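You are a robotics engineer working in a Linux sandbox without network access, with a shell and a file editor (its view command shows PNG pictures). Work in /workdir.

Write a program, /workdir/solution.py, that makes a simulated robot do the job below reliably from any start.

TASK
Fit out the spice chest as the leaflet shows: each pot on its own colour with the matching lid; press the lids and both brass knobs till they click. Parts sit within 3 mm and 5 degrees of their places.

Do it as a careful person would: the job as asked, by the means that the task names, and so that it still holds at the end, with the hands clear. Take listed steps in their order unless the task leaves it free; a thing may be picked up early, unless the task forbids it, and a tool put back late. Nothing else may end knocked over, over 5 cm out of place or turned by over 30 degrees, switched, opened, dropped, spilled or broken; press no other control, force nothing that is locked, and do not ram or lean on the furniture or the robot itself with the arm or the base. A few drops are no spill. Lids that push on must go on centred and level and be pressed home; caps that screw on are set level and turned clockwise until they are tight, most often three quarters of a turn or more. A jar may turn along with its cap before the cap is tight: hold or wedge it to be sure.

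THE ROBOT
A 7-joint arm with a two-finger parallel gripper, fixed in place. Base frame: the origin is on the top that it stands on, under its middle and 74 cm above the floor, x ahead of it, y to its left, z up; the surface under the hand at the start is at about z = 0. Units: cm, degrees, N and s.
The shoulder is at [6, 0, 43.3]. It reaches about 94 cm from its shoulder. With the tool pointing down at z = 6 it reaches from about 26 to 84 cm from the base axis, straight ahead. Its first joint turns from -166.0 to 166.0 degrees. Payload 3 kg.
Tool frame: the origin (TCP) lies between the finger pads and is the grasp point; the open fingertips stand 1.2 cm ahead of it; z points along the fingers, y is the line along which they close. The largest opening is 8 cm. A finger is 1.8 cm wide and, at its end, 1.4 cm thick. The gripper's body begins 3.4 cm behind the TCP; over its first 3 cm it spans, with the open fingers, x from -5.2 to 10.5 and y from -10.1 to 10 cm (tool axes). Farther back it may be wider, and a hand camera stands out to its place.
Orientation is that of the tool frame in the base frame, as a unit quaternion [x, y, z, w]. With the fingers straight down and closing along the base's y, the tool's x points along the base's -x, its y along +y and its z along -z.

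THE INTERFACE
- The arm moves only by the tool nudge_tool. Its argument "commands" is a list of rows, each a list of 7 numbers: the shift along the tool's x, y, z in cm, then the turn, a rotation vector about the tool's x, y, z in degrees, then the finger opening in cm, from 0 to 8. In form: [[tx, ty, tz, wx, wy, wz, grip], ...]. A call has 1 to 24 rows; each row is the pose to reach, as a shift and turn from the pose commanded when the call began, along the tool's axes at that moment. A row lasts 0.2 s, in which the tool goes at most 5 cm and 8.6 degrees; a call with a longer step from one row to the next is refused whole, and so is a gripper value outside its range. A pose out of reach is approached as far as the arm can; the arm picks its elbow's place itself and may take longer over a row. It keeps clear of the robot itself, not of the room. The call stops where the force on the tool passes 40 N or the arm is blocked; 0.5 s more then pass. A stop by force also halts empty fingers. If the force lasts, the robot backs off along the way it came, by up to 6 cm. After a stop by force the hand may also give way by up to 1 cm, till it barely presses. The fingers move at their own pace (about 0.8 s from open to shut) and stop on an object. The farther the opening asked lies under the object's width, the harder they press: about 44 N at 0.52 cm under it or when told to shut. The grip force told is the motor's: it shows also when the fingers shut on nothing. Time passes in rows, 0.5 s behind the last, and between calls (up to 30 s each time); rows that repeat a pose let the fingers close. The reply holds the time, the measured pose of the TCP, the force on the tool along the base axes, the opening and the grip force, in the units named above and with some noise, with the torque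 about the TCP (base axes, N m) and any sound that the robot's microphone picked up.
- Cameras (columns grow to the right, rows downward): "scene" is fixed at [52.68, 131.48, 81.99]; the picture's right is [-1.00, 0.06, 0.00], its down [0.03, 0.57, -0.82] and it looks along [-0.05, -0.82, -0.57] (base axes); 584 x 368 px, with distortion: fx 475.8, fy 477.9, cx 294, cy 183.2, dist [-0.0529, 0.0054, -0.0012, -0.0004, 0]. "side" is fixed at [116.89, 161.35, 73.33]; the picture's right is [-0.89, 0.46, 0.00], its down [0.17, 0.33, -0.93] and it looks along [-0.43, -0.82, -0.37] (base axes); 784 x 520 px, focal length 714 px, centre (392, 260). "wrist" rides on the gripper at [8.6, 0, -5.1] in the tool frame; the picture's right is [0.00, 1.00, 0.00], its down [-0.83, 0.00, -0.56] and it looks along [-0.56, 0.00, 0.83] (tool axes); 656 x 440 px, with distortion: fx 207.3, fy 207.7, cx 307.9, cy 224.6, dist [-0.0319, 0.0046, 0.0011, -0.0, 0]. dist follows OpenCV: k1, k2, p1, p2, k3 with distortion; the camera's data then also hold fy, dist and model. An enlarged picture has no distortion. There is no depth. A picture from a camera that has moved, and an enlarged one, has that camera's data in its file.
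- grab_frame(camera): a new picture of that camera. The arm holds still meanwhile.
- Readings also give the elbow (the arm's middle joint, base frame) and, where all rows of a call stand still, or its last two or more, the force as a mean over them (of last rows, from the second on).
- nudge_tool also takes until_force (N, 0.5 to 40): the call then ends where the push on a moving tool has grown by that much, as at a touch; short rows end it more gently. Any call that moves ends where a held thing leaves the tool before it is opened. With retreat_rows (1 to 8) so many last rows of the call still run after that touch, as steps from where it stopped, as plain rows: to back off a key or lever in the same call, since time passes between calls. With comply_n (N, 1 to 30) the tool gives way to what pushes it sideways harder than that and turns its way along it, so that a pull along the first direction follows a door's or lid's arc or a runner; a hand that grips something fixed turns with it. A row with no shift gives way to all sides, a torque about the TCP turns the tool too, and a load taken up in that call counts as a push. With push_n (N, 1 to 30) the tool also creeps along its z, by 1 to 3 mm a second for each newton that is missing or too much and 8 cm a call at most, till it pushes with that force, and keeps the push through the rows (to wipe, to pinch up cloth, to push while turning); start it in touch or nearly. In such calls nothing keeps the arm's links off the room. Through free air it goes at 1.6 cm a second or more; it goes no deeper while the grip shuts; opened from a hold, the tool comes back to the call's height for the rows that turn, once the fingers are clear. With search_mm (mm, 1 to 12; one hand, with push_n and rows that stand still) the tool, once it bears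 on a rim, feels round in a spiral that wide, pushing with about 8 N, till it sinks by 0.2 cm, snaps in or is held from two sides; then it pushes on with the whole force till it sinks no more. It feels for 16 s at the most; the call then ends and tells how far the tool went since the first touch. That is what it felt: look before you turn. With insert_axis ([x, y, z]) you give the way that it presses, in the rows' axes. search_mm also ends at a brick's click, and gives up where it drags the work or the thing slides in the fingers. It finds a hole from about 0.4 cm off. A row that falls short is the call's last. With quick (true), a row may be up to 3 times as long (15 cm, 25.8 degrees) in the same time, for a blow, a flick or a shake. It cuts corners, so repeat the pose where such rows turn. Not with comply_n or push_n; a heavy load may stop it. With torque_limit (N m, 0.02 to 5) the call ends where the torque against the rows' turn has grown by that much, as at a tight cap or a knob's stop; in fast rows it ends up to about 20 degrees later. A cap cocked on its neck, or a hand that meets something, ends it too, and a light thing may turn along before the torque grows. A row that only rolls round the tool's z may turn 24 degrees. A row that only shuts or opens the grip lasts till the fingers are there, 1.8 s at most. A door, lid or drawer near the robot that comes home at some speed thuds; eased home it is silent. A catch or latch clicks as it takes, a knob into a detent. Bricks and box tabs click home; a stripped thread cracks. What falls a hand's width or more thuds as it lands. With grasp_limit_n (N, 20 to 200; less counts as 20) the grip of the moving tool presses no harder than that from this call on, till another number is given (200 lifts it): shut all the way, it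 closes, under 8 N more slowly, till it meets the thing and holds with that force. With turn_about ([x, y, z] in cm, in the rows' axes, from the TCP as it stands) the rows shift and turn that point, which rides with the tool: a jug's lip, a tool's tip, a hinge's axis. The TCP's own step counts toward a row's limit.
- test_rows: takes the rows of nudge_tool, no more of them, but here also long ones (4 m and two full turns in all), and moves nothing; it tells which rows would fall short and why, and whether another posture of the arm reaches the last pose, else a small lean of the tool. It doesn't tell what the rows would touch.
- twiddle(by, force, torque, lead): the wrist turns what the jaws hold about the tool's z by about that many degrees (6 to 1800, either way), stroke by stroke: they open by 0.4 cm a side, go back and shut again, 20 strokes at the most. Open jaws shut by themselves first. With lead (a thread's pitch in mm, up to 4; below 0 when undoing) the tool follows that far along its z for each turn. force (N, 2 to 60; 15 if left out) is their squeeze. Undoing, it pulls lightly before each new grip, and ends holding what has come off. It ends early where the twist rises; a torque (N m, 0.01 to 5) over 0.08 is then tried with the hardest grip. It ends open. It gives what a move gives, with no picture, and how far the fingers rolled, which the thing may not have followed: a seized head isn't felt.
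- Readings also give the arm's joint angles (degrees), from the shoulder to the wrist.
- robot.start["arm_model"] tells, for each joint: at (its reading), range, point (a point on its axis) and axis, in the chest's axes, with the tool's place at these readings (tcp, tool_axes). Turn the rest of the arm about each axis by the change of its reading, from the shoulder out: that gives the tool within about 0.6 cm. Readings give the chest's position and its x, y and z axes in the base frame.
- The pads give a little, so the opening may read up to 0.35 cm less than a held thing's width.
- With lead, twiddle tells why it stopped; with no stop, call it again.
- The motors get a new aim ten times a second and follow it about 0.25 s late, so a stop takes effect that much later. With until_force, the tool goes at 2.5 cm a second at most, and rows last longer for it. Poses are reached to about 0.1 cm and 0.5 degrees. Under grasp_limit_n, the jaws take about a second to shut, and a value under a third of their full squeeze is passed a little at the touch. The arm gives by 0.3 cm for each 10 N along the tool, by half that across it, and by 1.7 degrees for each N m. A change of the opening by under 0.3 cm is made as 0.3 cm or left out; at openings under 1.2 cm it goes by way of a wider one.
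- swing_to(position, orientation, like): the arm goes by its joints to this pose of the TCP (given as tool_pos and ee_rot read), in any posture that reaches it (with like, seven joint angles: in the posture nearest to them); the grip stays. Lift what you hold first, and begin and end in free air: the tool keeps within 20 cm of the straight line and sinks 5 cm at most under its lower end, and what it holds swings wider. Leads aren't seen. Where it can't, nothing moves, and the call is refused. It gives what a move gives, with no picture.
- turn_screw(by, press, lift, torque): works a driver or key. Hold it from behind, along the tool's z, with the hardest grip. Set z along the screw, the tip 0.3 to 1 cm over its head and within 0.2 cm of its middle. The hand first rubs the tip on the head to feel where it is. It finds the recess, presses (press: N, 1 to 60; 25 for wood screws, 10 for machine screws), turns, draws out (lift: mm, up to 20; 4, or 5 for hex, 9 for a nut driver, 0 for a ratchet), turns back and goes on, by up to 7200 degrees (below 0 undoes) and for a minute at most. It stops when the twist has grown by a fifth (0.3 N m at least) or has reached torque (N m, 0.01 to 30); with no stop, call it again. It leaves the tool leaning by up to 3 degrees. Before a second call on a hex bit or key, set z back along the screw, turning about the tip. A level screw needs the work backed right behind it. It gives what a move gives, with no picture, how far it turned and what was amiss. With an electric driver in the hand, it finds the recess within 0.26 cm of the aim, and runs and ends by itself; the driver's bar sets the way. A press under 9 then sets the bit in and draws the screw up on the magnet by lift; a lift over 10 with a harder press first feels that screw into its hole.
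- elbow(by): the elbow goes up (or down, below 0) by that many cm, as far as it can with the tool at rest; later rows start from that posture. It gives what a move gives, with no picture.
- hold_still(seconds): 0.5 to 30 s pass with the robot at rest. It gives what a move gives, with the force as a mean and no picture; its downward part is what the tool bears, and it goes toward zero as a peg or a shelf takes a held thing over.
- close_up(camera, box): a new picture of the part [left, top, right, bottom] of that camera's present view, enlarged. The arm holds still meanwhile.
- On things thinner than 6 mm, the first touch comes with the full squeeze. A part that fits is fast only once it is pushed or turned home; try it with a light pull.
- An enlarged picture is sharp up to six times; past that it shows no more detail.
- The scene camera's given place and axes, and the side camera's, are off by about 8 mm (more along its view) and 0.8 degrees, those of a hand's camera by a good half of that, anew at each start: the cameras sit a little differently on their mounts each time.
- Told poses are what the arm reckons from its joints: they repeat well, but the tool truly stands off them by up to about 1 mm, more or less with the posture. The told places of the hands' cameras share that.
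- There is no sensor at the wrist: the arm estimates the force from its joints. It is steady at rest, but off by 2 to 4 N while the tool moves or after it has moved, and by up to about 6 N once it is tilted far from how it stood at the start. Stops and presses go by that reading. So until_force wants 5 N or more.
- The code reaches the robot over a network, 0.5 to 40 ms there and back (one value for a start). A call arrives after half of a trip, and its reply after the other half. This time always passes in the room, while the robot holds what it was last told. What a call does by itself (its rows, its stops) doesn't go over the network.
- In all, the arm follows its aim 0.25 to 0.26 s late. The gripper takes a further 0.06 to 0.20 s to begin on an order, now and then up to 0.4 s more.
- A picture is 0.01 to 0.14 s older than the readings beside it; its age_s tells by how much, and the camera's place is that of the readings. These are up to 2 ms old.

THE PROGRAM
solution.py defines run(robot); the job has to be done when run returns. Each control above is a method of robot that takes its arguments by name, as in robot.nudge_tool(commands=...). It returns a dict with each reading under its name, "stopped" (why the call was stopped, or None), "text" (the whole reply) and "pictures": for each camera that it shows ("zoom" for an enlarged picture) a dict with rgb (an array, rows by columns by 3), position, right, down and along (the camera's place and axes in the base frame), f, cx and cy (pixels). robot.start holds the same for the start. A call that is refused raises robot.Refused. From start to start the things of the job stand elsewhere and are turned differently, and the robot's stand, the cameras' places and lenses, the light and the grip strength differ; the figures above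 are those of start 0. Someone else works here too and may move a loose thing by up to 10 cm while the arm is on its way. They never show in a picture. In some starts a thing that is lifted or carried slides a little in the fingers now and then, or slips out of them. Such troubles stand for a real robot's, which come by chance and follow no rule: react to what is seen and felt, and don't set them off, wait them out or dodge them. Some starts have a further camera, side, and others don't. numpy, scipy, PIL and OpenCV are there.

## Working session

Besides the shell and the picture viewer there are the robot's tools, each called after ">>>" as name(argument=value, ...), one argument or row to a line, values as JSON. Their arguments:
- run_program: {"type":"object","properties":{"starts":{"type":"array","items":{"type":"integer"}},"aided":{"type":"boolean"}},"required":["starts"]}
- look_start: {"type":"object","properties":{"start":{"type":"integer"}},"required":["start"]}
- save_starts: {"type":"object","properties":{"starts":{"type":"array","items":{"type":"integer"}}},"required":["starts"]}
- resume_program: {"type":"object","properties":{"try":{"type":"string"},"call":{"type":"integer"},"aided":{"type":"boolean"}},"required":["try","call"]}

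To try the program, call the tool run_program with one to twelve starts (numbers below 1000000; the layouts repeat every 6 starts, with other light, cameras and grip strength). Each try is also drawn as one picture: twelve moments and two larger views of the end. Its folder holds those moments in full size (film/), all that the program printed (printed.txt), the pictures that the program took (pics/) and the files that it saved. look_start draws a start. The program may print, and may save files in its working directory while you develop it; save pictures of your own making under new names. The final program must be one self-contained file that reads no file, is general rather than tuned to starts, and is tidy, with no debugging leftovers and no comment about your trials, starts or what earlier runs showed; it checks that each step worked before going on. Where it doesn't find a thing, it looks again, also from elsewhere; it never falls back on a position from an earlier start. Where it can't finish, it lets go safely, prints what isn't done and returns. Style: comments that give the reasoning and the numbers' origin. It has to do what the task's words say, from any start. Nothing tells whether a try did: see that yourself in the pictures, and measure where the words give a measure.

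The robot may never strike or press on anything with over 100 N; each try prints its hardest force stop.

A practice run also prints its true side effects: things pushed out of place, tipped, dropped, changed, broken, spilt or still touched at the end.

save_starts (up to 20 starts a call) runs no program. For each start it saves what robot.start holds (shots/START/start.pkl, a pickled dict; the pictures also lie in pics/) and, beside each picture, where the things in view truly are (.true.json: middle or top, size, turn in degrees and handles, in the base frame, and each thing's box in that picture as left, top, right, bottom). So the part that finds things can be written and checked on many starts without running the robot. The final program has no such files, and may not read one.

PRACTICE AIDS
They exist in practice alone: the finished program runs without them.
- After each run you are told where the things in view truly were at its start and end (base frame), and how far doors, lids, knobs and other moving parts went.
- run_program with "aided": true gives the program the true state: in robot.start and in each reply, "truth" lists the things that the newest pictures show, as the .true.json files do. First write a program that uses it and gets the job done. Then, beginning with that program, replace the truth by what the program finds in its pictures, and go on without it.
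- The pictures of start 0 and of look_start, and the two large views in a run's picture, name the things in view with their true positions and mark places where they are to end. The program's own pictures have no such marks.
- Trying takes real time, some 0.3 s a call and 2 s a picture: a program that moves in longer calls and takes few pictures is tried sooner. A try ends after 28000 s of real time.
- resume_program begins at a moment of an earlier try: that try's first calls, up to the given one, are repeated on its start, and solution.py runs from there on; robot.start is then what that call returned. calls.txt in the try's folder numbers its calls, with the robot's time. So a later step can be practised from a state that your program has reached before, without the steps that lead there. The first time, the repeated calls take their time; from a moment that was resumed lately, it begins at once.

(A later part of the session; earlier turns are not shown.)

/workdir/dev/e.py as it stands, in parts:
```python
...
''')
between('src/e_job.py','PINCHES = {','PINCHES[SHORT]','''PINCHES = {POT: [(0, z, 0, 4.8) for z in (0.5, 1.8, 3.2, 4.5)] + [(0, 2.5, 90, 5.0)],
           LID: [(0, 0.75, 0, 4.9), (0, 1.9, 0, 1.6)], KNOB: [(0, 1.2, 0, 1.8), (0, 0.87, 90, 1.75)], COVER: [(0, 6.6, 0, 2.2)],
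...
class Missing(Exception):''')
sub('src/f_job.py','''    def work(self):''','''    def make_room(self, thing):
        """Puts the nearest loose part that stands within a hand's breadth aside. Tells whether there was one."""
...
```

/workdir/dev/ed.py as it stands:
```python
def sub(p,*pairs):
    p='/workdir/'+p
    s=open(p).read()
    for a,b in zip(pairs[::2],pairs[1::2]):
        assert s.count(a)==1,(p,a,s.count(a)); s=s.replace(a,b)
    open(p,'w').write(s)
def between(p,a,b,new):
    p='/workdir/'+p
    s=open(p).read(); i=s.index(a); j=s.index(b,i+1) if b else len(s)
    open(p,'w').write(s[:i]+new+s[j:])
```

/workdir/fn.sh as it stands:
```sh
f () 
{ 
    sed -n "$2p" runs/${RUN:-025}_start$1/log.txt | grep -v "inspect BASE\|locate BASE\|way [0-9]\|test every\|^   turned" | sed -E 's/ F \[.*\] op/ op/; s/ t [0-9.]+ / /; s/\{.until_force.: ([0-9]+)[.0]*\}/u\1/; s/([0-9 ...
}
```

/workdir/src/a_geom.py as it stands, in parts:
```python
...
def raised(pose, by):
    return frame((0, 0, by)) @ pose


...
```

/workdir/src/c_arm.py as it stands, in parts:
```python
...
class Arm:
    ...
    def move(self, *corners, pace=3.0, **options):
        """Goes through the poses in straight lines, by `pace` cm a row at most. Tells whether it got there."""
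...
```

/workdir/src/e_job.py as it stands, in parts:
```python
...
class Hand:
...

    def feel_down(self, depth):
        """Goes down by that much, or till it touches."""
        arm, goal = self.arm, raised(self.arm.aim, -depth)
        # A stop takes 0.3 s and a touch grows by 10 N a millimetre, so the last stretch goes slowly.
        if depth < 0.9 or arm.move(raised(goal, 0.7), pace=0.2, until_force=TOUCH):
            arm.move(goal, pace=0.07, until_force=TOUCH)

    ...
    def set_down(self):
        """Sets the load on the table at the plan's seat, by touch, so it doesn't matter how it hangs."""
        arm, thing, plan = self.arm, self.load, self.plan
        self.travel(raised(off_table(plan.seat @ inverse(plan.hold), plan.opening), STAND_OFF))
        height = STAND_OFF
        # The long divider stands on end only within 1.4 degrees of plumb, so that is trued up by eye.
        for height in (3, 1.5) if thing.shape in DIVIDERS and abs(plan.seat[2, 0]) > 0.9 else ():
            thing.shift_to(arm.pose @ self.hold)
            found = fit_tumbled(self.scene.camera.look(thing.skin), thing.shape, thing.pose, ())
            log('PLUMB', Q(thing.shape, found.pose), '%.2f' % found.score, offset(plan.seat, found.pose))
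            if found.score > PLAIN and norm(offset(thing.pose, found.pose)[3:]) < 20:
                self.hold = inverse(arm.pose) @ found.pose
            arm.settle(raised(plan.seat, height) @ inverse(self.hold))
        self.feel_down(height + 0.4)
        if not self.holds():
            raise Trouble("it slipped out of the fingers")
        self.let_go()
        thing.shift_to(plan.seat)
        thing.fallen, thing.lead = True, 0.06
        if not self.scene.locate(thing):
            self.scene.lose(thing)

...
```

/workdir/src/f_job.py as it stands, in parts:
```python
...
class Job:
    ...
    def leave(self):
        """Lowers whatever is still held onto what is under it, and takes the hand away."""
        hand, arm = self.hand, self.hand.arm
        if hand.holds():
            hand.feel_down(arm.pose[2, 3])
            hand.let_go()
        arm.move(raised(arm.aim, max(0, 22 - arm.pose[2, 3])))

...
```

```bash
cd /workdir; grep -v improved runs/026_start14/log.txt | grep -B9 -A3 "row 10: the force" | cut -c1-170 | head -16
```

```text
  #269 nudge 15 {'until_force': 12} (45.39 -1.10 3.54 y42.7 l19.8) F [-0.6, 1.3, -0.8] M [-0.02, -0.28, 0.03] op 1.8 0.0 t 406.2   
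   fit v129 locate SHORT (44.12 -3.23 1.44 y42.51 t22.5) s0.72 v0.96 d [-0.17 -0.04 -0.15  0.17 -0.02  0.13]
  #271 nudge 1  (45.39 -1.10 3.55 y42.6 l19.7) F [-0.4, 1.2, -0.7] M [0.0, -0.3, 0.02] op 0.42 39.7 t 407.6   
  #272 nudge 5  (45.41 -1.11 10.59 y42.2 l19.6) F [-0.7, 0.3, -1.2] M [-0.15, -0.36, -0.04] op 0.42 40.5 t 409.1   
   way 16
  #273 swing 0  (45.38 -1.08 16.04 y42.2 l19.6) F [-1.0, 0.7, -1.2] M [-0.06, -0.38, -0.24] op 0.42 40.3 t 410.8 [  6  14  -2 148 -49  35  10]  
  #274 swing 0  (40.61 39.13 15.98 y60.0 l6.1) F [1.4, -0.3, -2.1] M [-0.07, -0.02, -0.28] op 0.42 40.1 t 413.5 [ 50  26  -1 128  -2  32 -10]  
  #275 swing 0  (40.57 39.13 9.60 y60.1 l6.1) F [0.0, -1.4, -0.2] M [0.22, -0.24, 0.03] op 0.42 39.4 t 414.5 [ 49  35  -1 125  -2  26  -9]  
  #276 nudge 24 {'until_force': 9.0} (40.48 39.19 4.89 y60.0 l6.1) F [0.7, -0.9, -0.8] M [0.25, -0.03, -0.28] op 0.42 39.6 t 420.5   
  #277 nudge 10 {'until_force': 9.0} (40.54 39.18 3.33 y60.0 l6.4) F [0.2, -1.0, 0.2] M [0.08, -0.33, 0.07] op 0.41 40.0 t 423.1  row 10: the force on the tool passed its
  #278 nudge 1  (40.53 39.18 3.32 y60.0 l6.4) F [0.3, -0.6, -0.8] M [0.03, -0.32, 0.06] op 1.8 0.0 t 424.0   
  #279 nudge 3  (40.95 39.92 10.29 y60.0 l6.4) F [0.5, 0.3, -1.9] M [-0.09, -0.25, -0.05] op 1.8 0.1 t 425.2   
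   same v130 0.95 turned 0.94 lead 0.11 free (39.8 37.8 1.7 h60 e-2 t2) rest (39.8 37.8 1.6 h60 e-0 t0) 0.91
```

```bash
cd /workdir/dev; python3 - <<'E'
from ed import *
sub('src/e_job.py','''    def feel_down(self, depth):
        """Goes down by that much, or till it touches."""
''','''    def feel_down(self, depth, last_stretch=0.7):
        """Goes down by that much, or till it touches."""
''','if depth < 0.9 or arm.move(raised(goal, 0.7),','if depth < last_stretch + 0.2 or arm.move(raised(goal, last_stretch),',
'self.feel_down(height + 0.4)','self.feel_down(height + 0.4, last_stretch=2.5)')
sub('src/f_job.py','hand.feel_down(arm.pose[2, 3])','hand.feel_down(arm.pose[2, 3], last_stretch=arm.pose[2, 3])')
E
cd ..; rm -rf src_v27; cp -r src src_v27; ./build.sh; du -sh runs; df -h . | tail -1
```

```text
1952 solution.py
15G	runs
/dev/vda        252G   16G   66G  20% /
```

>>> run_program(
  starts=[28,29,30,31,32,33,34,35,36,37,38,39],
)

```text
start 28: the program ran to its end; ended at 1047 s after 726 calls; force stops 0; side effects: none; picture: runs/027_start28/film.png
truly, at the start (base frame, cm): teak chest base middle [48.8, 20.3, 3.0], turned -135.0 degrees; long divider middle [42.1, -13.3, 2.1], turned -145.0 degrees; short divider middle [37.5, -6.7, 2.1], turned -145.0 degrees; short divider middle [39.8, -10.0, 2.1], turned -145.0 degrees; brown spice pot middle [77.8, 45.1, 2.5], turned -119.0 degrees; red spice pot middle [73.4, 36.3, 2.5], turned -104.0 degrees; yellow spice pot middle [53.1, 41.7, 2.5], turned -144.0 degrees; green spice pot middle [59.4, 38.0, 2.5], turned -135.0 degrees; black spice pot middle [67.0, 41.4, 2.5], turned -138.0 degrees; chest cover middle [63.3, 10.5, 3.9], turned -139.0 degrees; white spice pot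 middle [64.1, 50.7, 2.5], turned -133.0 degrees; red pot lid middle [18.6, 14.1, 1.1], turned -167.0 degrees; brown pot lid middle [35.6, 26.8, 1.1], turned -168.0 degrees; white pot lid middle [32.6, 0.2, 1.1], turned -130.0 degrees; green pot lid middle [24.9, 3.2, 1.1], turned -113.0 degrees; black pot lid middle [39.3, 4.2, 1.1], turned -132.0 degrees
truly, at the end (base frame, cm): teak chest base middle [48.8, 20.3, 3.0], turned -135.0 degrees; long divider middle [48.8, 20.3, 3.6], turned -135.0 degrees; short divider middle [51.1, 22.6, 3.6], turned -45.0 degrees; short divider middle [46.5, 18.0, 3.6], turned -45.0 degrees; brown spice pot middle [46.6, 13.5, 4.5], turned 61.0 degrees; red spice pot middle [55.6, 22.6, 4.5], turned -135.0 degrees; yellow spice pot middle [51.1, 18.1, 4.5], turned 156.0 degrees; green spice pot middle [46.4, 22.7, 4.5], turned -120.0 degrees; black spice pot middle [41.9, 18.1, 4.5], turned -79.0 degrees; chest cover middle [48.8, 20.3, 8.1], turned -135.0 degrees; white spice pot middle [51.1, 27.3, 4.5], turned -134.0 degrees; red pot lid middle [55.6, 22.6, 7.5], turned -166.0 degrees; brown pot lid middle [46.6, 13.5, 7.5], turned -79.0 degrees; white pot lid middle [51.1, 27.3, 7.5], turned -85.0 degrees; green pot lid middle [46.4, 22.7, 7.5], turned -83.0 degrees; black pot lid middle [41.9, 18.1, 7.5], turned -146.0 degrees
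The spice chest is fitted out.

start 29: the program ran to its end; ended at 987 s after 670 calls; force stops 0; side effects: none; picture: runs/027_start29/film.png
truly, at the start (base frame, cm): teak chest base middle [50.2, -18.6, 3.0], turned 172.0 degrees; long divider middle [21.8, -40.3, 2.1], turned -176.0 degrees; short divider middle [21.2, -32.4, 2.1], turned -176.0 degrees; short divider middle [21.5, -36.3, 2.1], turned -176.0 degrees; brown spice pot middle [82.3, -26.1, 2.5], turned 176.0 degrees; red spice pot middle [76.1, -35.4, 2.5], turned -160.0 degrees; yellow spice pot middle [69.5, -8.9, 2.5], turned -171.0 degrees; green spice pot middle [72.5, -24.1, 2.5], turned 179.0 degrees; black spice pot middle [78.5, -11.7, 2.5], turned -160.0 degrees; chest cover middle [54.4, -38.8, 3.9], turned 171.0 degrees; white spice pot middle [86.9, -5.5, 2.5], turned -176.0 degrees; red pot lid middle [23.1, -7.7, 1.1], turned -169.0 degrees; brown pot lid middle [38.4, -3.2, 1.1], turned -143.0 degrees; white pot lid middle [22.6, -25.3, 1.1], turned -164.0 degrees; green pot lid middle [22.9, -15.9, 1.1], turned 164.0 degrees; black pot lid middle [29.8, -22.9, 1.1], turned 180.0 degrees
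truly, at the end (base frame, cm): teak chest base middle [50.2, -18.6, 3.0], turned 172.0 degrees; long divider middle [50.2, -18.6, 3.6], turned 172.0 degrees; short divider middle [47.0, -18.2, 3.6], turned -98.0 degrees; short divider middle [53.4, -19.0, 3.6], turned -98.0 degrees; brown spice pot middle [43.4, -20.9, 4.5], turned 19.0 degrees; red spice pot middle [56.2, -22.5, 4.5], turned 179.0 degrees; yellow spice pot middle [49.9, -21.9, 4.5], turned 151.0 degrees; green spice pot middle [50.7, -15.3, 4.5], turned -158.0 degrees; black spice pot middle [44.1, -14.4, 4.5], turned -108.0 degrees; chest cover middle [50.2, -18.6, 8.1], turned 172.0 degrees; white spice pot middle [57.2, -16.2, 4.5], turned 71.0 degrees; red pot lid middle [56.2, -22.5, 7.5], turned -177.0 degrees; brown pot lid middle [43.4, -20.9, 7.5], turned -150.0 degrees; white pot lid middle [57.2, -16.2, 7.5], turned -112.0 degrees; green pot lid middle [50.7, -15.3, 7.5], turned -158.0 degrees; black pot lid middle [44.1, -14.4, 7.5], turned 172.0 degrees
The spice chest is fitted out.

start 30: the program ran to its end; ended at 943 s after 694 calls; force stops 1, the hardest at 40 N; side effects: none; picture: runs/027_start30/film.png
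truly, at the start (base frame, cm): teak chest base middle [50.6, 21.3, 3.0], turned -138.0 degrees; long divider middle [49.4, -14.1, 2.1], turned -144.0 degrees; short divider middle [44.7, -7.6, 2.1], turned -144.0 degrees; short divider middle [47.0, -10.8, 2.1], turned -144.0 degrees; brown spice pot middle [83.3, 31.0, 2.5], turned -164.0 degrees; red spice pot middle [76.9, 23.7, 2.5], turned -171.0 degrees; yellow spice pot middle [59.3, 40.9, 2.5], turned -132.0 degrees; green spice pot middle [68.7, 30.7, 2.5], turned -132.0 degrees; black spice pot middle [67.2, 43.1, 2.5], turned -133.0 degrees; chest cover middle [63.6, 7.5, 3.9], turned -134.0 degrees; white spice pot middle [57.6, 54.1, 2.5], turned -165.0 degrees; red pot lid middle [21.1, 0.2, 1.1], turned -111.0 degrees; brown pot lid middle [29.5, 23.9, 1.1], turned -163.0 degrees; white pot lid middle [30.0, -2.4, 1.1], turned -136.0 degrees; green pot lid middle [26.7, 6.8, 1.1], turned -140.0 degrees; black pot lid middle [37.3, 5.7, 1.1], turned -169.0 degrees
truly, at the end (base frame, cm): teak chest base middle [50.6, 21.3, 3.0], turned -138.0 degrees; long divider middle [50.6, 21.3, 3.6], turned -138.0 degrees; short divider middle [53.0, 23.4, 3.6], turned -48.0 degrees; short divider middle [48.2, 19.1, 3.6], turned -48.0 degrees; brown spice pot middle [47.9, 14.5, 4.5], turned 28.0 degrees; red spice pot middle [57.7, 23.3, 4.5], turned 171.0 degrees; yellow spice pot middle [52.8, 18.8, 4.5], turned -165.0 degrees; green spice pot middle [48.4, 23.7, 4.5], turned -105.0 degrees; black spice pot middle [43.6, 19.4, 4.5], turned -90.0 degrees; chest cover middle [50.7, 21.3, 8.1], turned -138.0 degrees; white spice pot middle [53.3, 28.1, 4.5], turned -167.0 degrees; red pot lid middle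 [57.7, 23.3, 7.5], turned -83.0 degrees; brown pot lid middle [47.9, 14.5, 7.5], turned -166.0 degrees; white pot lid middle [53.3, 28.1, 7.5], turned -94.0 degrees; green pot lid middle [48.4, 23.7, 7.5], turned -113.0 degrees; black pot lid middle [43.6, 19.4, 7.5], turned -158.0 degrees
cover: it slipped out of the fingers
The spice chest is fitted out.

start 31: the program ran to its end; ended at 915 s after 651 calls; force stops 0; side effects: none; picture: runs/027_start31/film.png
truly, at the start (base frame, cm): teak chest base middle [40.4, -20.5, 3.0], turned -179.0 degrees; long divider middle [21.1, -41.3, 2.1], turned -178.0 degrees; short divider middle [20.7, -33.3, 2.1], turned -178.0 degrees; short divider middle [20.9, -37.3, 2.1], turned -178.0 degrees; brown spice pot middle [78.9, -31.6, 2.5], turned -164.0 degrees; red spice pot middle [69.9, -31.3, 2.5], turned -166.0 degrees; yellow spice pot middle [56.0, -3.0, 2.5], turned -161.0 degrees; green spice pot middle [60.8, -16.1, 2.5], turned 178.0 degrees; black spice pot middle [68.7, -9.9, 2.5], turned -179.0 degrees; chest cover middle [50.7, -38.2, 3.9], turned 180.0 degrees; white spice pot middle [79.6, -15.2, 2.5], turned 153.0 degrees; red pot lid middle [17.1, -6.3, 1.1], turned -171.0 degrees; brown pot lid middle [28.5, -5.9, 1.1], turned 174.0 degrees; white pot lid middle [10.6, -27.4, 1.1], turned -167.0 degrees; green pot lid middle [17.7, -14.6, 1.1], turned -143.0 degrees; black pot lid middle [20.8, -23.9, 1.1], turned -174.0 degrees
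truly, at the end (base frame, cm): teak chest base middle [40.4, -20.5, 3.0], turned -179.0 degrees; long divider middle [40.4, -20.5, 3.6], turned -179.0 degrees; short divider middle [37.2, -20.6, 3.6], turned 91.0 degrees; short divider middle [43.7, -20.4, 3.6], turned -89.0 degrees; brown spice pot middle [34.1, -24.0, 4.5], turned 18.0 degrees; red spice pot middle [47.1, -23.6, 4.5], turned 179.0 degrees; yellow spice pot middle [40.7, -23.8, 4.5], turned 155.0 degrees; green spice pot middle [40.5, -17.1, 4.5], turned -166.0 degrees; black spice pot middle [33.9, -17.3, 4.5], turned 123.0 degrees; chest cover middle [40.4, -20.5, 8.1], turned -179.0 degrees; white spice pot middle [47.0, -17.1, 4.5], turned 169.0 degrees; red pot lid middle [47.1, -23.6, 7.5], turned 161.0 degrees; brown pot lid middle [34.1, -24.0, 7.5], turned 160.0 degrees; white pot lid middle [47.0, -17.1, 7.5], turned -106.0 degrees; green pot lid middle [40.5, -17.1, 7.5], turned -112.0 degrees; black pot lid middle [33.9, -17.3, 7.5], turned 173.0 degrees
The spice chest is fitted out.

start 32: the program ran to its end; ended at 990 s after 689 calls; force stops 0; side effects: none; picture: runs/027_start32/film.png
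truly, at the start (base frame, cm): teak chest base middle [49.7, 20.6, 3.0], turned -141.0 degrees; long divider middle [42.4, -12.4, 2.1], turned -148.0 degrees; short divider middle [38.2, -5.6, 2.1], turned -148.0 degrees; short divider middle [40.3, -9.0, 2.1], turned -148.0 degrees; brown spice pot middle [79.6, 41.7, 2.5], turned -165.0 degrees; red spice pot middle [76.7, 25.5, 2.5], turned -120.0 degrees; yellow spice pot middle [60.1, 39.8, 2.5], turned -133.0 degrees; green spice pot middle [64.1, 33.2, 2.5], turned -148.0 degrees; black spice pot middle [53.0, 47.9, 2.5], turned -105.0 degrees; chest cover middle [64.9, 7.9, 3.9], turned -137.0 degrees; white spice pot middle [61.2, 54.8, 2.5], turned -130.0 degrees; red pot lid middle [19.4, 0.3, 1.1], turned -148.0 degrees; brown pot lid middle [31.9, 26.0, 1.1], turned -164.0 degrees; white pot lid middle [33.4, -0.2, 1.1], turned -124.0 degrees; green pot lid middle [20.1, 11.2, 1.1], turned -170.0 degrees; black pot lid middle [36.9, 6.3, 1.1], turned -131.0 degrees
truly, at the end (base frame, cm): teak chest base middle [49.7, 20.6, 3.0], turned -141.0 degrees; long divider middle [49.7, 20.6, 3.6], turned -141.0 degrees; short divider middle [52.3, 22.6, 3.6], turned -51.0 degrees; short divider middle [47.2, 18.6, 3.6], turned -51.0 degrees; brown spice pot middle [46.7, 14.0, 4.5], turned 9.0 degrees; red spice pot middle [56.8, 22.2, 4.5], turned -140.0 degrees; yellow spice pot middle [51.9, 18.0, 4.5], turned 175.0 degrees; green spice pot middle [47.7, 23.2, 4.5], turned -138.0 degrees; black spice pot middle [42.5, 19.0, 4.5], turned -65.0 degrees; chest cover middle [49.7, 20.6, 8.1], turned -141.0 degrees; white spice pot middle [52.7, 27.2, 4.5], turned 88.0 degrees; red pot lid middle [56.8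, 22.2, 7.5], turned -124.0 degrees; brown pot lid middle [46.7, 14.0, 7.5], turned -80.0 degrees; white pot lid middle [52.7, 27.2, 7.5], turned -85.0 degrees; green pot lid middle [47.7, 23.2, 7.5], turned -161.0 degrees; black pot lid middle [42.5, 19.0, 7.5], turned -123.0 degrees
white pot: things aren't as they were last seen
The spice chest is fitted out.

start 33: the program ran to its end; ended at 1286 s after 859 calls; force stops 1, the hardest at 41 N; side effects: none; picture: runs/027_start33/film.png
truly, at the start (base frame, cm): teak chest base middle [48.1, 20.8, 3.0], turned -139.0 degrees; long divider middle [41.9, -13.7, 2.1], turned -136.0 degrees; short divider middle [36.3, -7.9, 2.1], turned -136.0 degrees; short divider middle [39.1, -10.8, 2.1], turned -136.0 degrees; brown spice pot middle [82.6, 31.8, 2.5], turned -140.0 degrees; red spice pot middle [70.9, 38.0, 2.5], turned -140.0 degrees; yellow spice pot middle [47.2, 38.0, 2.5], turned -134.0 degrees; green spice pot middle [61.4, 37.5, 2.5], turned -125.0 degrees; black spice pot middle [56.8, 49.2, 2.5], turned -113.0 degrees; chest cover middle [65.3, 7.7, 3.9], turned -133.0 degrees; white spice pot middle [72.2, 54.4, 2.5], turned -159.0 degrees; red pot lid middle [20.4, -1.9, 1.1], turned -111.0 degrees; brown pot lid middle [30.8, 11.2, 1.1], turned -125.0 degrees; white pot lid middle [33.6, 0.0, 1.1], turned -136.0 degrees; green pot lid middle [27.2, 21.6, 1.1], turned -156.0 degrees; black pot lid middle [38.7, 4.4, 1.1], turned -135.0 degrees
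truly, at the end (base frame, cm): teak chest base middle [48.2, 20.8, 3.0], turned -139.0 degrees; long divider middle [48.1, 20.9, 3.6], turned -139.0 degrees; short divider middle [50.6, 23.0, 3.6], turned -48.0 degrees; short divider middle [45.7, 18.7, 3.6], turned -49.0 degrees; brown spice pot middle [45.4, 14.1, 4.5], turned 51.0 degrees; red spice pot middle [55.1, 22.7, 4.5], turned -174.0 degrees; yellow spice pot middle [50.3, 18.5, 4.5], turned -180.0 degrees; green spice pot middle [45.9, 23.3, 4.5], turned -117.0 degrees; black spice pot middle [41.2, 19.1, 4.5], turned -71.0 degrees; chest cover middle [48.1, 20.8, 8.1], turned -138.0 degrees; white spice pot middle [50.9, 27.7, 4.5], turned -90.0 degrees; red pot lid middle [55.1, 22.7, 7.5], turned -74.0 degrees; brown pot lid middle [45.4, 14.1, 7.5], turned -143.0 degrees; white pot lid middle [50.9, 27.7, 7.5], turned -95.0 degrees; green pot lid middle [45.9, 23.3, 7.5], turned -146.0 degrees; black pot lid middle [41.2, 19.1, 7.5], turned -154.0 degrees
green pot: it slipped out of the fingers
white pot: the arm was stopped on its way
white pot: there is no clear way
yellow lid: things aren't as they were last seen
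The spice chest is fitted out.

start 34: the program ran to its end; ended at 1079 s after 755 calls; force stops 0; side effects: none; picture: runs/027_start34/film.png
truly, at the start (base frame, cm): teak chest base middle [48.8, 20.3, 3.0], turned -135.0 degrees; long divider middle [42.1, -13.3, 2.1], turned -145.0 degrees; short divider middle [37.5, -6.7, 2.1], turned -145.0 degrees; short divider middle [39.8, -10.0, 2.1], turned -145.0 degrees; brown spice pot middle [77.8, 45.0, 2.5], turned -119.0 degrees; red spice pot middle [73.4, 36.2, 2.5], turned -104.0 degrees; yellow spice pot middle [53.2, 41.7, 2.5], turned -144.0 degrees; green spice pot middle [59.4, 37.9, 2.5], turned -135.0 degrees; black spice pot middle [67.0, 41.4, 2.5], turned -138.0 degrees; chest cover middle [63.3, 10.5, 3.9], turned -139.0 degrees; white spice pot middle [64.1, 50.7, 2.5], turned -134.0 degrees; red pot lid middle [18.6, 14.1, 1.1], turned -167.0 degrees; brown pot lid middle [35.6, 26.7, 1.1], turned -168.0 degrees; white pot lid middle [32.6, 0.2, 1.1], turned -131.0 degrees; green pot lid middle [24.9, 3.1, 1.1], turned -113.0 degrees; black pot lid middle [39.3, 4.2, 1.1], turned -132.0 degrees
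truly, at the end (base frame, cm): teak chest base middle [48.8, 20.3, 3.0], turned -135.0 degrees; long divider middle [48.8, 20.3, 3.6], turned -135.0 degrees; short divider middle [51.1, 22.6, 3.6], turned -45.0 degrees; short divider middle [46.5, 18.0, 3.6], turned -45.0 degrees; brown spice pot middle [46.6, 13.4, 4.5], turned 61.0 degrees; red spice pot middle [55.7, 22.5, 4.5], turned -135.0 degrees; yellow spice pot middle [51.2, 18.0, 4.5], turned 171.0 degrees; green spice pot middle [46.6, 22.6, 4.5], turned -119.0 degrees; black spice pot middle [42.0, 18.1, 4.5], turned -79.0 degrees; chest cover middle [48.9, 20.3, 8.1], turned -135.0 degrees; white spice pot middle [51.1, 27.2, 4.5], turned -133.0 degrees; red pot lid middle [55.7, 22.5, 7.5], turned -167.0 degrees; brown pot lid middle [46.6, 13.4, 7.5], turned -79.0 degrees; white pot lid middle [51.1, 27.2, 7.5], turned -84.0 degrees; green pot lid middle [46.6, 22.6, 7.5], turned -84.0 degrees; black pot lid middle [42.0, 18.1, 7.5], turned -131.0 degrees
The spice chest is fitted out.

start 35: the program ran to its end; ended at 1018 s after 705 calls; force stops 0; side effects: none; picture: runs/027_start35/film.png
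truly, at the start (base frame, cm): teak chest base middle [50.2, -18.6, 3.0], turned 172.0 degrees; long divider middle [21.8, -40.3, 2.1], turned -176.0 degrees; short divider middle [21.2, -32.4, 2.1], turned -176.0 degrees; short divider middle [21.5, -36.3, 2.1], turned -176.0 degrees; brown spice pot middle [82.3, -26.1, 2.5], turned 176.0 degrees; red spice pot middle [76.1, -35.4, 2.5], turned -160.0 degrees; yellow spice pot middle [69.5, -8.9, 2.5], turned -171.0 degrees; green spice pot middle [72.5, -24.1, 2.5], turned 179.0 degrees; black spice pot middle [78.5, -11.7, 2.5], turned -160.0 degrees; chest cover middle [54.4, -38.8, 3.9], turned 171.0 degrees; white spice pot middle [86.9, -5.5, 2.5], turned -176.0 degrees; red pot lid middle [23.1, -7.7, 1.1], turned -169.0 degrees; brown pot lid middle [38.4, -3.2, 1.1], turned -143.0 degrees; white pot lid middle [22.6, -25.3, 1.1], turned -164.0 degrees; green pot lid middle [22.9, -15.9, 1.1], turned 164.0 degrees; black pot lid middle [29.8, -22.9, 1.1], turned 180.0 degrees
truly, at the end (base frame, cm): teak chest base middle [50.2, -18.6, 3.0], turned 172.0 degrees; long divider middle [50.2, -18.6, 3.6], turned 172.0 degrees; short divider middle [47.0, -18.2, 3.6], turned -98.0 degrees; short divider middle [53.4, -19.0, 3.6], turned -98.0 degrees; brown spice pot middle [43.3, -20.9, 4.5], turned 19.0 degrees; red spice pot middle [56.3, -22.7, 4.5], turned -179.0 degrees; yellow spice pot middle [49.9, -21.8, 4.5], turned 152.0 degrees; green spice pot middle [50.8, -15.3, 4.5], turned -158.0 degrees; black spice pot middle [44.1, -14.4, 4.5], turned -110.0 degrees; chest cover middle [50.2, -18.6, 8.1], turned 172.0 degrees; white spice pot middle [57.1, -16.2, 4.5], turned 86.0 degrees; red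 pot lid middle [56.3, -22.7, 7.5], turned -175.0 degrees; brown pot lid middle [43.3, -20.9, 7.5], turned -150.0 degrees; white pot lid middle [57.1, -16.2, 7.5], turned -96.0 degrees; green pot lid middle [50.8, -15.3, 7.5], turned -155.0 degrees; black pot lid middle [44.1, -14.4, 7.5], turned 172.0 degrees
first knob: things aren't as they were last seen
The spice chest is fitted out.

start 36: the program ran to its end; ended at 933 s after 651 calls; force stops 0; side effects: none; picture: runs/027_start36/film.png
truly, at the start (base frame, cm): teak chest base middle [50.6, 21.3, 3.0], turned -138.0 degrees; long divider middle [49.4, -14.1, 2.1], turned -144.0 degrees; short divider middle [44.7, -7.6, 2.1], turned -144.0 degrees; short divider middle [47.0, -10.8, 2.1], turned -144.0 degrees; brown spice pot middle [83.3, 31.0, 2.5], turned -164.0 degrees; red spice pot middle [76.9, 23.7, 2.5], turned -171.0 degrees; yellow spice pot middle [59.3, 40.9, 2.5], turned -132.0 degrees; green spice pot middle [68.7, 30.7, 2.5], turned -132.0 degrees; black spice pot middle [67.2, 43.1, 2.5], turned -133.0 degrees; chest cover middle [63.6, 7.5, 3.9], turned -134.0 degrees; white spice pot middle [57.6, 54.1, 2.5], turned -165.0 degrees; red pot lid middle [21.1, 0.2, 1.1], turned -111.0 degrees; brown pot lid middle [29.5, 23.9, 1.1], turned -163.0 degrees; white pot lid middle [30.0, -2.4, 1.1], turned -136.0 degrees; green pot lid middle [26.7, 6.8, 1.1], turned -140.0 degrees; black pot lid middle [37.3, 5.7, 1.1], turned -169.0 degrees
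truly, at the end (base frame, cm): teak chest base middle [50.6, 21.3, 3.0], turned -138.0 degrees; long divider middle [50.6, 21.3, 3.6], turned -138.0 degrees; short divider middle [52.9, 23.5, 3.6], turned -48.0 degrees; short divider middle [48.2, 19.1, 3.6], turned -48.0 degrees; brown spice pot middle [48.0, 14.5, 4.5], turned 28.0 degrees; red spice pot middle [57.7, 23.3, 4.5], turned 171.0 degrees; yellow spice pot middle [52.8, 19.0, 4.5], turned -165.0 degrees; green spice pot middle [48.5, 23.7, 4.5], turned -105.0 degrees; black spice pot middle [43.4, 19.4, 4.5], turned -90.0 degrees; chest cover middle [50.6, 21.3, 8.1], turned -138.0 degrees; white spice pot middle [53.1, 28.0, 4.5], turned -168.0 degrees; red pot lid middle [57.7, 23.3, 7.5], turned -83.0 degrees; brown pot lid middle [48.0, 14.5, 7.5], turned -166.0 degrees; white pot lid middle [53.1, 28.0, 7.5], turned -94.0 degrees; green pot lid middle [48.5, 23.7, 7.5], turned -112.0 degrees; black pot lid middle [43.4, 19.4, 7.5], turned -158.0 degrees
cover: things aren't as they were last seen
The spice chest is fitted out.

start 37: the program ran to its end; ended at 896 s after 630 calls; force stops 1, the hardest at 43 N; side effects: none; picture: runs/027_start37/film.png
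truly, at the start (base frame, cm): teak chest base middle [40.4, -20.5, 3.0], turned -179.0 degrees; long divider middle [21.1, -41.3, 2.1], turned -178.0 degrees; short divider middle [20.7, -33.3, 2.1], turned -178.0 degrees; short divider middle [20.9, -37.3, 2.1], turned -178.0 degrees; brown spice pot middle [78.9, -31.6, 2.5], turned -164.0 degrees; red spice pot middle [69.9, -31.3, 2.5], turned -166.0 degrees; yellow spice pot middle [56.0, -3.0, 2.5], turned -161.0 degrees; green spice pot middle [60.8, -16.1, 2.5], turned 178.0 degrees; black spice pot middle [68.7, -9.9, 2.5], turned -179.0 degrees; chest cover middle [50.7, -38.2, 3.9], turned 180.0 degrees; white spice pot middle [79.6, -15.2, 2.5], turned 153.0 degrees; red pot lid middle [17.1, -6.3, 1.1], turned -171.0 degrees; brown pot lid middle [28.5, -5.9, 1.1], turned 174.0 degrees; white pot lid middle [10.6, -27.4, 1.1], turned -167.0 degrees; green pot lid middle [17.7, -14.6, 1.1], turned -143.0 degrees; black pot lid middle [20.8, -23.9, 1.1], turned -174.0 degrees
truly, at the end (base frame, cm): teak chest base middle [40.4, -20.5, 3.0], turned -179.0 degrees; long divider middle [40.5, -20.5, 3.6], turned -179.0 degrees; short divider middle [37.2, -20.5, 3.6], turned 91.0 degrees; short divider middle [43.7, -20.4, 3.6], turned -89.0 degrees; brown spice pot middle [34.1, -24.0, 4.5], turned 18.0 degrees; red spice pot middle [47.1, -23.6, 4.5], turned 180.0 degrees; yellow spice pot middle [40.6, -23.7, 4.5], turned 156.0 degrees; green spice pot middle [40.5, -17.3, 4.5], turned -166.0 degrees; black spice pot middle [33.8, -17.4, 4.5], turned 123.0 degrees; chest cover middle [40.5, -20.6, 8.1], turned -179.0 degrees; white spice pot middle [46.9, -17.1, 4.5], turned 168.0 degrees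; red pot lid middle [47.1, -23.6, 7.5], turned 161.0 degrees; brown pot lid middle [34.1, -24.0, 7.5], turned 161.0 degrees; white pot lid middle [46.9, -17.1, 7.5], turned -107.0 degrees; green pot lid middle [40.5, -17.3, 7.5], turned -112.0 degrees; black pot lid middle [33.8, -17.4, 7.5], turned 173.0 degrees
The spice chest is fitted out.

start 38: the program ran to its end; ended at 935 s after 661 calls; force stops 0; side effects: none; picture: runs/027_start38/film.png
truly, at the start (base frame, cm): teak chest base middle [49.7, 20.6, 3.0], turned -141.0 degrees; long divider middle [42.4, -12.4, 2.1], turned -148.0 degrees; short divider middle [38.2, -5.6, 2.1], turned -148.0 degrees; short divider middle [40.3, -9.0, 2.1], turned -148.0 degrees; brown spice pot middle [79.6, 41.7, 2.5], turned -165.0 degrees; red spice pot middle [76.7, 25.5, 2.5], turned -120.0 degrees; yellow spice pot middle [60.1, 39.8, 2.5], turned -133.0 degrees; green spice pot middle [64.1, 33.2, 2.5], turned -148.0 degrees; black spice pot middle [53.0, 47.9, 2.5], turned -105.0 degrees; chest cover middle [64.9, 7.9, 3.9], turned -137.0 degrees; white spice pot middle [61.2, 54.8, 2.5], turned -130.0 degrees; red pot lid middle [19.4, 0.3, 1.1], turned -148.0 degrees; brown pot lid middle [31.9, 26.0, 1.1], turned -164.0 degrees; white pot lid middle [33.4, -0.2, 1.1], turned -124.0 degrees; green pot lid middle [20.1, 11.2, 1.1], turned -170.0 degrees; black pot lid middle [36.9, 6.3, 1.1], turned -131.0 degrees
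truly, at the end (base frame, cm): teak chest base middle [49.7, 20.6, 3.0], turned -141.0 degrees; long divider middle [49.7, 20.6, 3.6], turned -141.0 degrees; short divider middle [52.2, 22.7, 3.6], turned -51.0 degrees; short divider middle [47.2, 18.5, 3.6], turned -51.0 degrees; brown spice pot middle [46.8, 13.9, 4.5], turned 9.0 degrees; red spice pot middle [57.0, 22.2, 4.5], turned -140.0 degrees; yellow spice pot middle [51.8, 18.0, 4.5], turned 175.0 degrees; green spice pot middle [47.7, 23.1, 4.5], turned -138.0 degrees; black spice pot middle [42.6, 19.0, 4.5], turned -66.0 degrees; chest cover middle [49.8, 20.6, 8.1], turned -141.0 degrees; white spice pot middle [52.7, 27.2, 4.5], turned -135.0 degrees; red pot lid middle [57.0, 22.2, 7.5], turned -124.0 degrees; brown pot lid middle [46.8, 13.9, 7.5], turned -80.0 degrees; white pot lid middle [52.7, 27.2, 7.5], turned -85.0 degrees; green pot lid middle [47.7, 23.1, 7.5], turned -161.0 degrees; black pot lid middle [42.6, 19.0, 7.5], turned -122.0 degrees
The spice chest is fitted out.

start 39: the program ran to its end; ended at 783 s after 448 calls; force stops 0; side effects: none; picture: runs/027_start39/film.png
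truly, at the start (base frame, cm): teak chest base middle [48.1, 20.8, 3.0], turned -139.0 degrees; long divider middle [41.9, -13.7, 2.1], turned -136.0 degrees; short divider middle [36.3, -7.9, 2.1], turned -136.0 degrees; short divider middle [39.1, -10.8, 2.1], turned -136.0 degrees; brown spice pot middle [82.6, 31.8, 2.5], turned -140.0 degrees; red spice pot middle [70.9, 38.0, 2.5], turned -140.0 degrees; yellow spice pot middle [47.2, 38.0, 2.5], turned -134.0 degrees; green spice pot middle [61.4, 37.5, 2.5], turned -125.0 degrees; black spice pot middle [56.8, 49.2, 2.5], turned -113.0 degrees; chest cover middle [65.3, 7.7, 3.9], turned -133.0 degrees; white spice pot middle [72.2, 54.4, 2.5], turned -159.0 degrees; red pot lid middle [20.4, -1.9, 1.1], turned -111.0 degrees; brown pot lid middle [30.8, 11.2, 1.1], turned -125.0 degrees; white pot lid middle [33.6, 0.0, 1.1], turned -136.0 degrees; green pot lid middle [27.2, 21.6, 1.1], turned -156.0 degrees; black pot lid middle [38.7, 4.4, 1.1], turned -135.0 degrees
truly, at the end (base frame, cm): teak chest base middle [48.1, 20.8, 3.0], turned -139.0 degrees; long divider middle [48.1, 20.8, 3.6], turned -139.0 degrees; short divider middle [50.6, 23.0, 3.6], turned -48.0 degrees; short divider middle [45.7, 18.7, 3.6], turned -48.0 degrees; brown spice pot middle [45.5, 14.1, 4.5], turned 51.0 degrees; red spice pot middle [55.2, 22.8, 4.5], turned -174.0 degrees; yellow spice pot middle [50.3, 18.4, 4.5], turned 178.0 degrees; green spice pot middle [46.0, 23.3, 4.5], turned -128.0 degrees; black spice pot middle [41.1, 19.0, 4.5], turned -72.0 degrees; chest cover middle [65.3, 7.7, 3.9], turned -133.0 degrees; white spice pot middle [73.6, 56.1, 2.5], turned -157.0 degrees; red pot lid middle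 [20.4, -1.9, 1.1], turned -111.0 degrees; brown pot lid middle [30.8, 11.2, 1.1], turned -125.0 degrees; white pot lid middle [33.6, 0.0, 1.1], turned -136.0 degrees; green pot lid middle [27.2, 21.6, 1.1], turned -156.0 degrees; black pot lid middle [38.7, 4.4, 1.1], turned -135.0 degrees
white pot: it slipped out of the fingers
white pot: there is no room for the hand
Not done: white pot, brown lid, yellow lid, red lid, black lid, green lid, white lid, cover, first knob, second knob
```

```bash
cd /workdir; export RUN=027; . ./fn.sh; n=$(grep -n "PLAN white pot" runs/027_start39/log.txt | head -1 | cut -d: -f1); f 39 $n,$((n+45)) 150 | grep -v "locate POT" | head -24; echo; n=$(grep -n "PLAN white pot" runs/027_start33/log.txt | head -1 | cut -d: -f1); f 33 $n,$((n+60)) 170 | grep -v "locate POT\|^ firm" | head -28; for s in 30 33 37; do echo == $s; grep -B5 -A1 "passed its" runs/027_start$s/log.txt | cut -c1-180; done
```

```text
PLAN white pot (72.1 54.3 0.0 y-0.0 t0.0) 6.0 (50.8 27.5 2.0 y-138.7 t0.0) (50.8 27.6 7.1 y86.2 l35.0) (72.0 54.2 5.1 y-135.0 l35.0)
 #339 nudge 1 (45.9 23.3 13.5 y86.5 l-0.2) op 6.0 0.1 
 #340 swing 0 (69.2 51.3 10.9 y-135.2 l34.9) op 6.0 0.1 [ 36 67 5 75 4 3 -193] 
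 #344 nudge 14 u12 (72.0 54.3 5.1 y-135.2 l34.9) op 6.0 0.1 
 #346 nudge 1 (72.0 54.2 5.1 y-135.2 l34.9) op 4.7 21.8 
 firm 0.8 0.9 loose 0.8 0.9 v179 
HOLD [-0. -0.0 -0.0 0.0 0.0 0.02] (72.1 54.4 0.0 y-0.1 t0.1)
 #348 nudge 5 (72.0 54.2 12.1 y-135.2 l34.8) op 1.8 0.1 row 5: the held thing left the tool; the com 
 #349 hold_ 0 {'seconds': 1.5} (72.0 54.2 12.1 y-135.2 l34.8) op 0.0 17.1 
TROUBLE white pot it slipped out of the fingers (72.0 54.2 12.1 y-135.2 l34.8) 0.0
 #350 nudge 7 (71.9 54.2 19.1 y-135.3 l34.8) op 0.0 17.5 
 #351 nudge 4 (72.0 54.2 30.9 y-135.2 l34.7) op 0.0 17.1 
 #352 swing 0 (48.1 20.7 31.0 y26.3 l25.4) op 0.0 17.8 [ 30 10 -4 121 0 74 0] 
 #360 swing 0 (62.3 46.4 31.0 y39.5 l12.1) op 0.0 17.1 [38 51 3 57 -2 84 1] 
 same v189 0.8 turned 0.7 lead 0.1 free (73.5 55.9 2.7 h87 e90 t0) rest (73.6 56.0 2.5 h77 e90 t0) 0.85
FALLEN (73.6 56.0 2.5 h77 e90 t0) s0.8 v1.00
 #364 swing 0 (55.1 54.0 31.0 y47.8 l11.9) op 0.0 17.3 [47 50 1 58 -1 84 0] 
 same v191 0.7 turned 0.6 lead 0.0 free (73.4 55.9 2.8 h51 e90 t0) rest (73.6 56.0 2.5 h26 e90 t0) 0.67
FALLEN (73.4 55.9 2.8 h51 e90 t0) s0.7 v1.00
CRAMPED white pot
TROUBLE white pot there is no room for the hand (55.1 54.0 31.0 y47.8 l11.9) 0.0
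 #368 swing 0 (48.1 20.8 30.9 y26.1 l25.5) op 0.0 17.4 [ 28 10 -2 122 1 74 0] 

PLAN white pot (72.2 54.4 0.0 y-0.0 t0.0) 6.0 (50.9 27.6 2.0 y-138.5 t0.0) (50.9 27.8 7.1 y86.5 l35.0) (72.0 54.3 5.1 y-135.0 l35.0)
 #346 nudge 1 (46.0 23.3 13.6 y86.4 l0.2) op 6.0 0.0 
 #347 swing 0 (69.2 51.5 10.8 y-134.8 l34.9) op 6.0 0.1 [ 36 67 5 74 7 4 -195] 
 #351 nudge 16 u12 (72.0 54.2 5.1 y-134.9 l35.1) op 6.0 0.0 
 #353 nudge 1 (72.0 54.2 5.1 y-134.9 l35.1) op 4.7 24.2 
HOLD [ 0.0 0.0 -0.0 0.0 -0.0 0.02] (72.2 54.4 0.0 y0.1 t0.1)
 #355 nudge 5 (72.0 54.3 12.0 y-135.0 l35.0) op 4.7 24.4 
HOLD [ 0.1 0.0 -0.0 0.0 -0.0 0.01] (72.2 54.4 7.0 y0.0 t0.1)
 #357 swing 0 (64.6 50.8 10.7 y-177.5 l35.4) op 0.3 0.0 [ 60 64 -24 82 -24 13 -107] the held thing left the tool; the commanded 
 #358 hold_ 0 {'seconds': 1.5} (64.6 50.6 10.6 y-177.5 l35.3) op 0.0 18.5 
TROUBLE white pot the arm was stopped on its way (64.6 50.8 10.7 y-177.5 l35.4) 0.0
 #359 nudge 7 (64.6 50.6 17.6 y-177.5 l35.3) op 0.0 19.0 
 #360 nudge 5 (64.7 50.8 30.8 y-177.4 l35.3) op 0.0 19.0 
 #361 swing 0 (48.1 20.8 30.9 y26.4 l25.3) op 0.0 18.4 [ 26 10 0 121 0 74 0] 
 #369 swing 0 (61.2 47.7 30.9 y40.6 l12.1) op 0.0 18.8 [39 51 2 57 -2 84 1] 
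 same v197 0.8 turned 0.6 lead 0.1 free (62.8 56.8 2.6 h107 e0 t90) rest (62.8 56.9 2.4 h107 e0 t90) 0.76
FALLEN (62.8 56.9 2.4 h107 e0 t90) s0.7 v1.00
 #373 swing 0 (51.4 57.1 31.0 y51.6 l12.0) op 0.0 18.7 [51 51 1 57 -1 84 0] 
 same v199 0.7 turned 0.7 lead 0.0 free (62.7 56.8 2.6 h107 e0 t90) rest (62.8 56.8 2.4 h107 e-0 t90) 0.74
FALLEN (62.8 56.8 2.4 h107 e-0 t90) s0.7 v1.00
PLAN white pot (63.5 54.4 2.4 y106.7 l-90.0) 40.8 (52.4 -20.2 2.4 y-120.0 t90.0) (51.2 -22.4 2.6 y150.0 l-12.0) (62.7 56.8 2.6 y16.7 l-12.0)
 #377 nudge 1 (51.5 57.0 30.9 y51.4 l12.1) op 6.2 0.1 
 #378 swing 0 (61.3 56.3 9.5 y16.9 l-11.9) op 6.2 0.1 [47 68 -1 63 -8 38 36] 
 same v202 0.7 turned 0.6 lead 0.1 free (62.8 56.8 2.5 h107 e-0 t90) rest (62.8 56.9 2.4 h107 e-0 t90) 0.71
 #382 nudge 15 u12 (62.7 56.7 2.8 y16.5 l-12.2) op 6.2 0.0 
 #384 nudge 1 (62.7 56.7 2.7 y16.5 l-12.2) op 4.2 24.1 
 #385 nudge 5 (62.7 56.7 9.7 y16.5 l-12.2) op 4.3 23.4 
 #386 swing 0 (62.7 56.8 27.9 y16.5 l-12.1) op 4.3 23.9 [46 51 0 65 -7 53 34] 
== 30
  #296 nudge 10 {'until_force': 9.0} (43.57 19.33 9.64 y132.1 l0.3) F [1.4, -1.9, -1.1] M [0.32, 0.22, 0.05] op 4.68 34.1 t 312.9   
   firm 0.82 0.91 loose 0.82 0.91 v158 
HOLD [ 0.08 -0.06  0.02 -0.01 -0.04 -0.01] (43.68 19.30 4.82 y42.10 t0.2)
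LEDGE 2.8 0.03
  #298 nudge 12 {'until_force': 9.0} (43.55 19.36 7.26 y132.2 l0.3) F [0.7, -3.2, 0.3] M [0.42, 0.09, -0.02] op 4.68 33.9 t 316.4   
  #299 nudge 10 {'until_force': 9.0} (43.51 19.33 6.84 y132.1 l0.3) F [1.3, -2.3, 0.5] M [0.26, 0.0, -0.05] op 4.68 34.0 t 318.5  row 8: the force on the tool passed its limi 
   firm 0.83 0.73 loose 0.82 0.73 v159 
== 33
  #851 nudge 11 {'until_force': 9.0} (57.66 29.28 7.15 y41.4 l28.1) F [0.7, -1.3, 0.9] M [0.08, 0.3, -0.1] op 1.72 24.1 t 1270.2  row 8: touch as was asked; the commanded pos 
   firm 0.91 0.36 loose 0.93 0.36 v401 
HOLD [-0.07 -0.05 -0.06 -0.   -0.01 -0.01] (57.66 29.19 4.94 y26.38 t0.4)
LEDGE -0.2 0.55
  #853 nudge 14 {'until_force': 16} (57.80 29.39 6.81 y41.4 l27.9) F [-0.6, -1.7, 13.1] M [0.06, 0.33, -0.13] op 1.68 24.4 t 1274.0   
  #854 nudge 20 {'until_force': 28} (57.88 29.45 6.30 y41.4 l28.0) F [0.5, -2.0, 2.8] M [0.17, 0.1, -0.08] op 1.68 23.8 t 1278.7  row 20: the force on the tool passed its lim 
  #855 nudge 23 {'until_force': 36} (57.88 29.46 6.29 y41.4 l28.0) F [-1.4, -2.2, 3.3] M [0.1, 0.22, -0.08] op 1.68 23.8 t 1282.8  row 18: touch as was asked; the commanded po {'he
== 37
   firm 0.78 0.40 loose 0.78 0.40 v296 
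HOLD [-0.09  0.13 -0.14  0.62  0.59  0.29] (53.02 -20.14 5.02 y121.13 t0.2)
LEDGE -0.2 0.59
  #624 nudge 15 {'until_force': 16} (53.08 -20.25 7.10 y1.1 l27.5) F [1.0, -0.8, 2.0] M [0.49, 0.03, -0.04] op 1.7 24.2 t 884.3  row 11: touch as was asked; the commanded po 
  #625 nudge 20 {'until_force': 28} (53.22 -20.24 6.44 y1.2 l27.4) F [-3.1, 2.7, 19.2] M [0.38, -0.09, -0.04] op 1.68 24.1 t 888.9   
  #626 nudge 23 {'until_force': 36} (53.26 -20.21 6.29 y1.1 l27.3) F [0.1, 1.7, 2.9] M [0.19, -0.13, 0.07] op 1.66 24.1 t 891.9  row 13: the force on the tool passed its lim {'hear
  #627 nudge 1  (53.26 -20.22 6.28 y1.1 l27.4) F [0.9, 0.6, 1.8] M [0.23, -0.12, 0.06] op 3.15 0.0 t 893.0   
```

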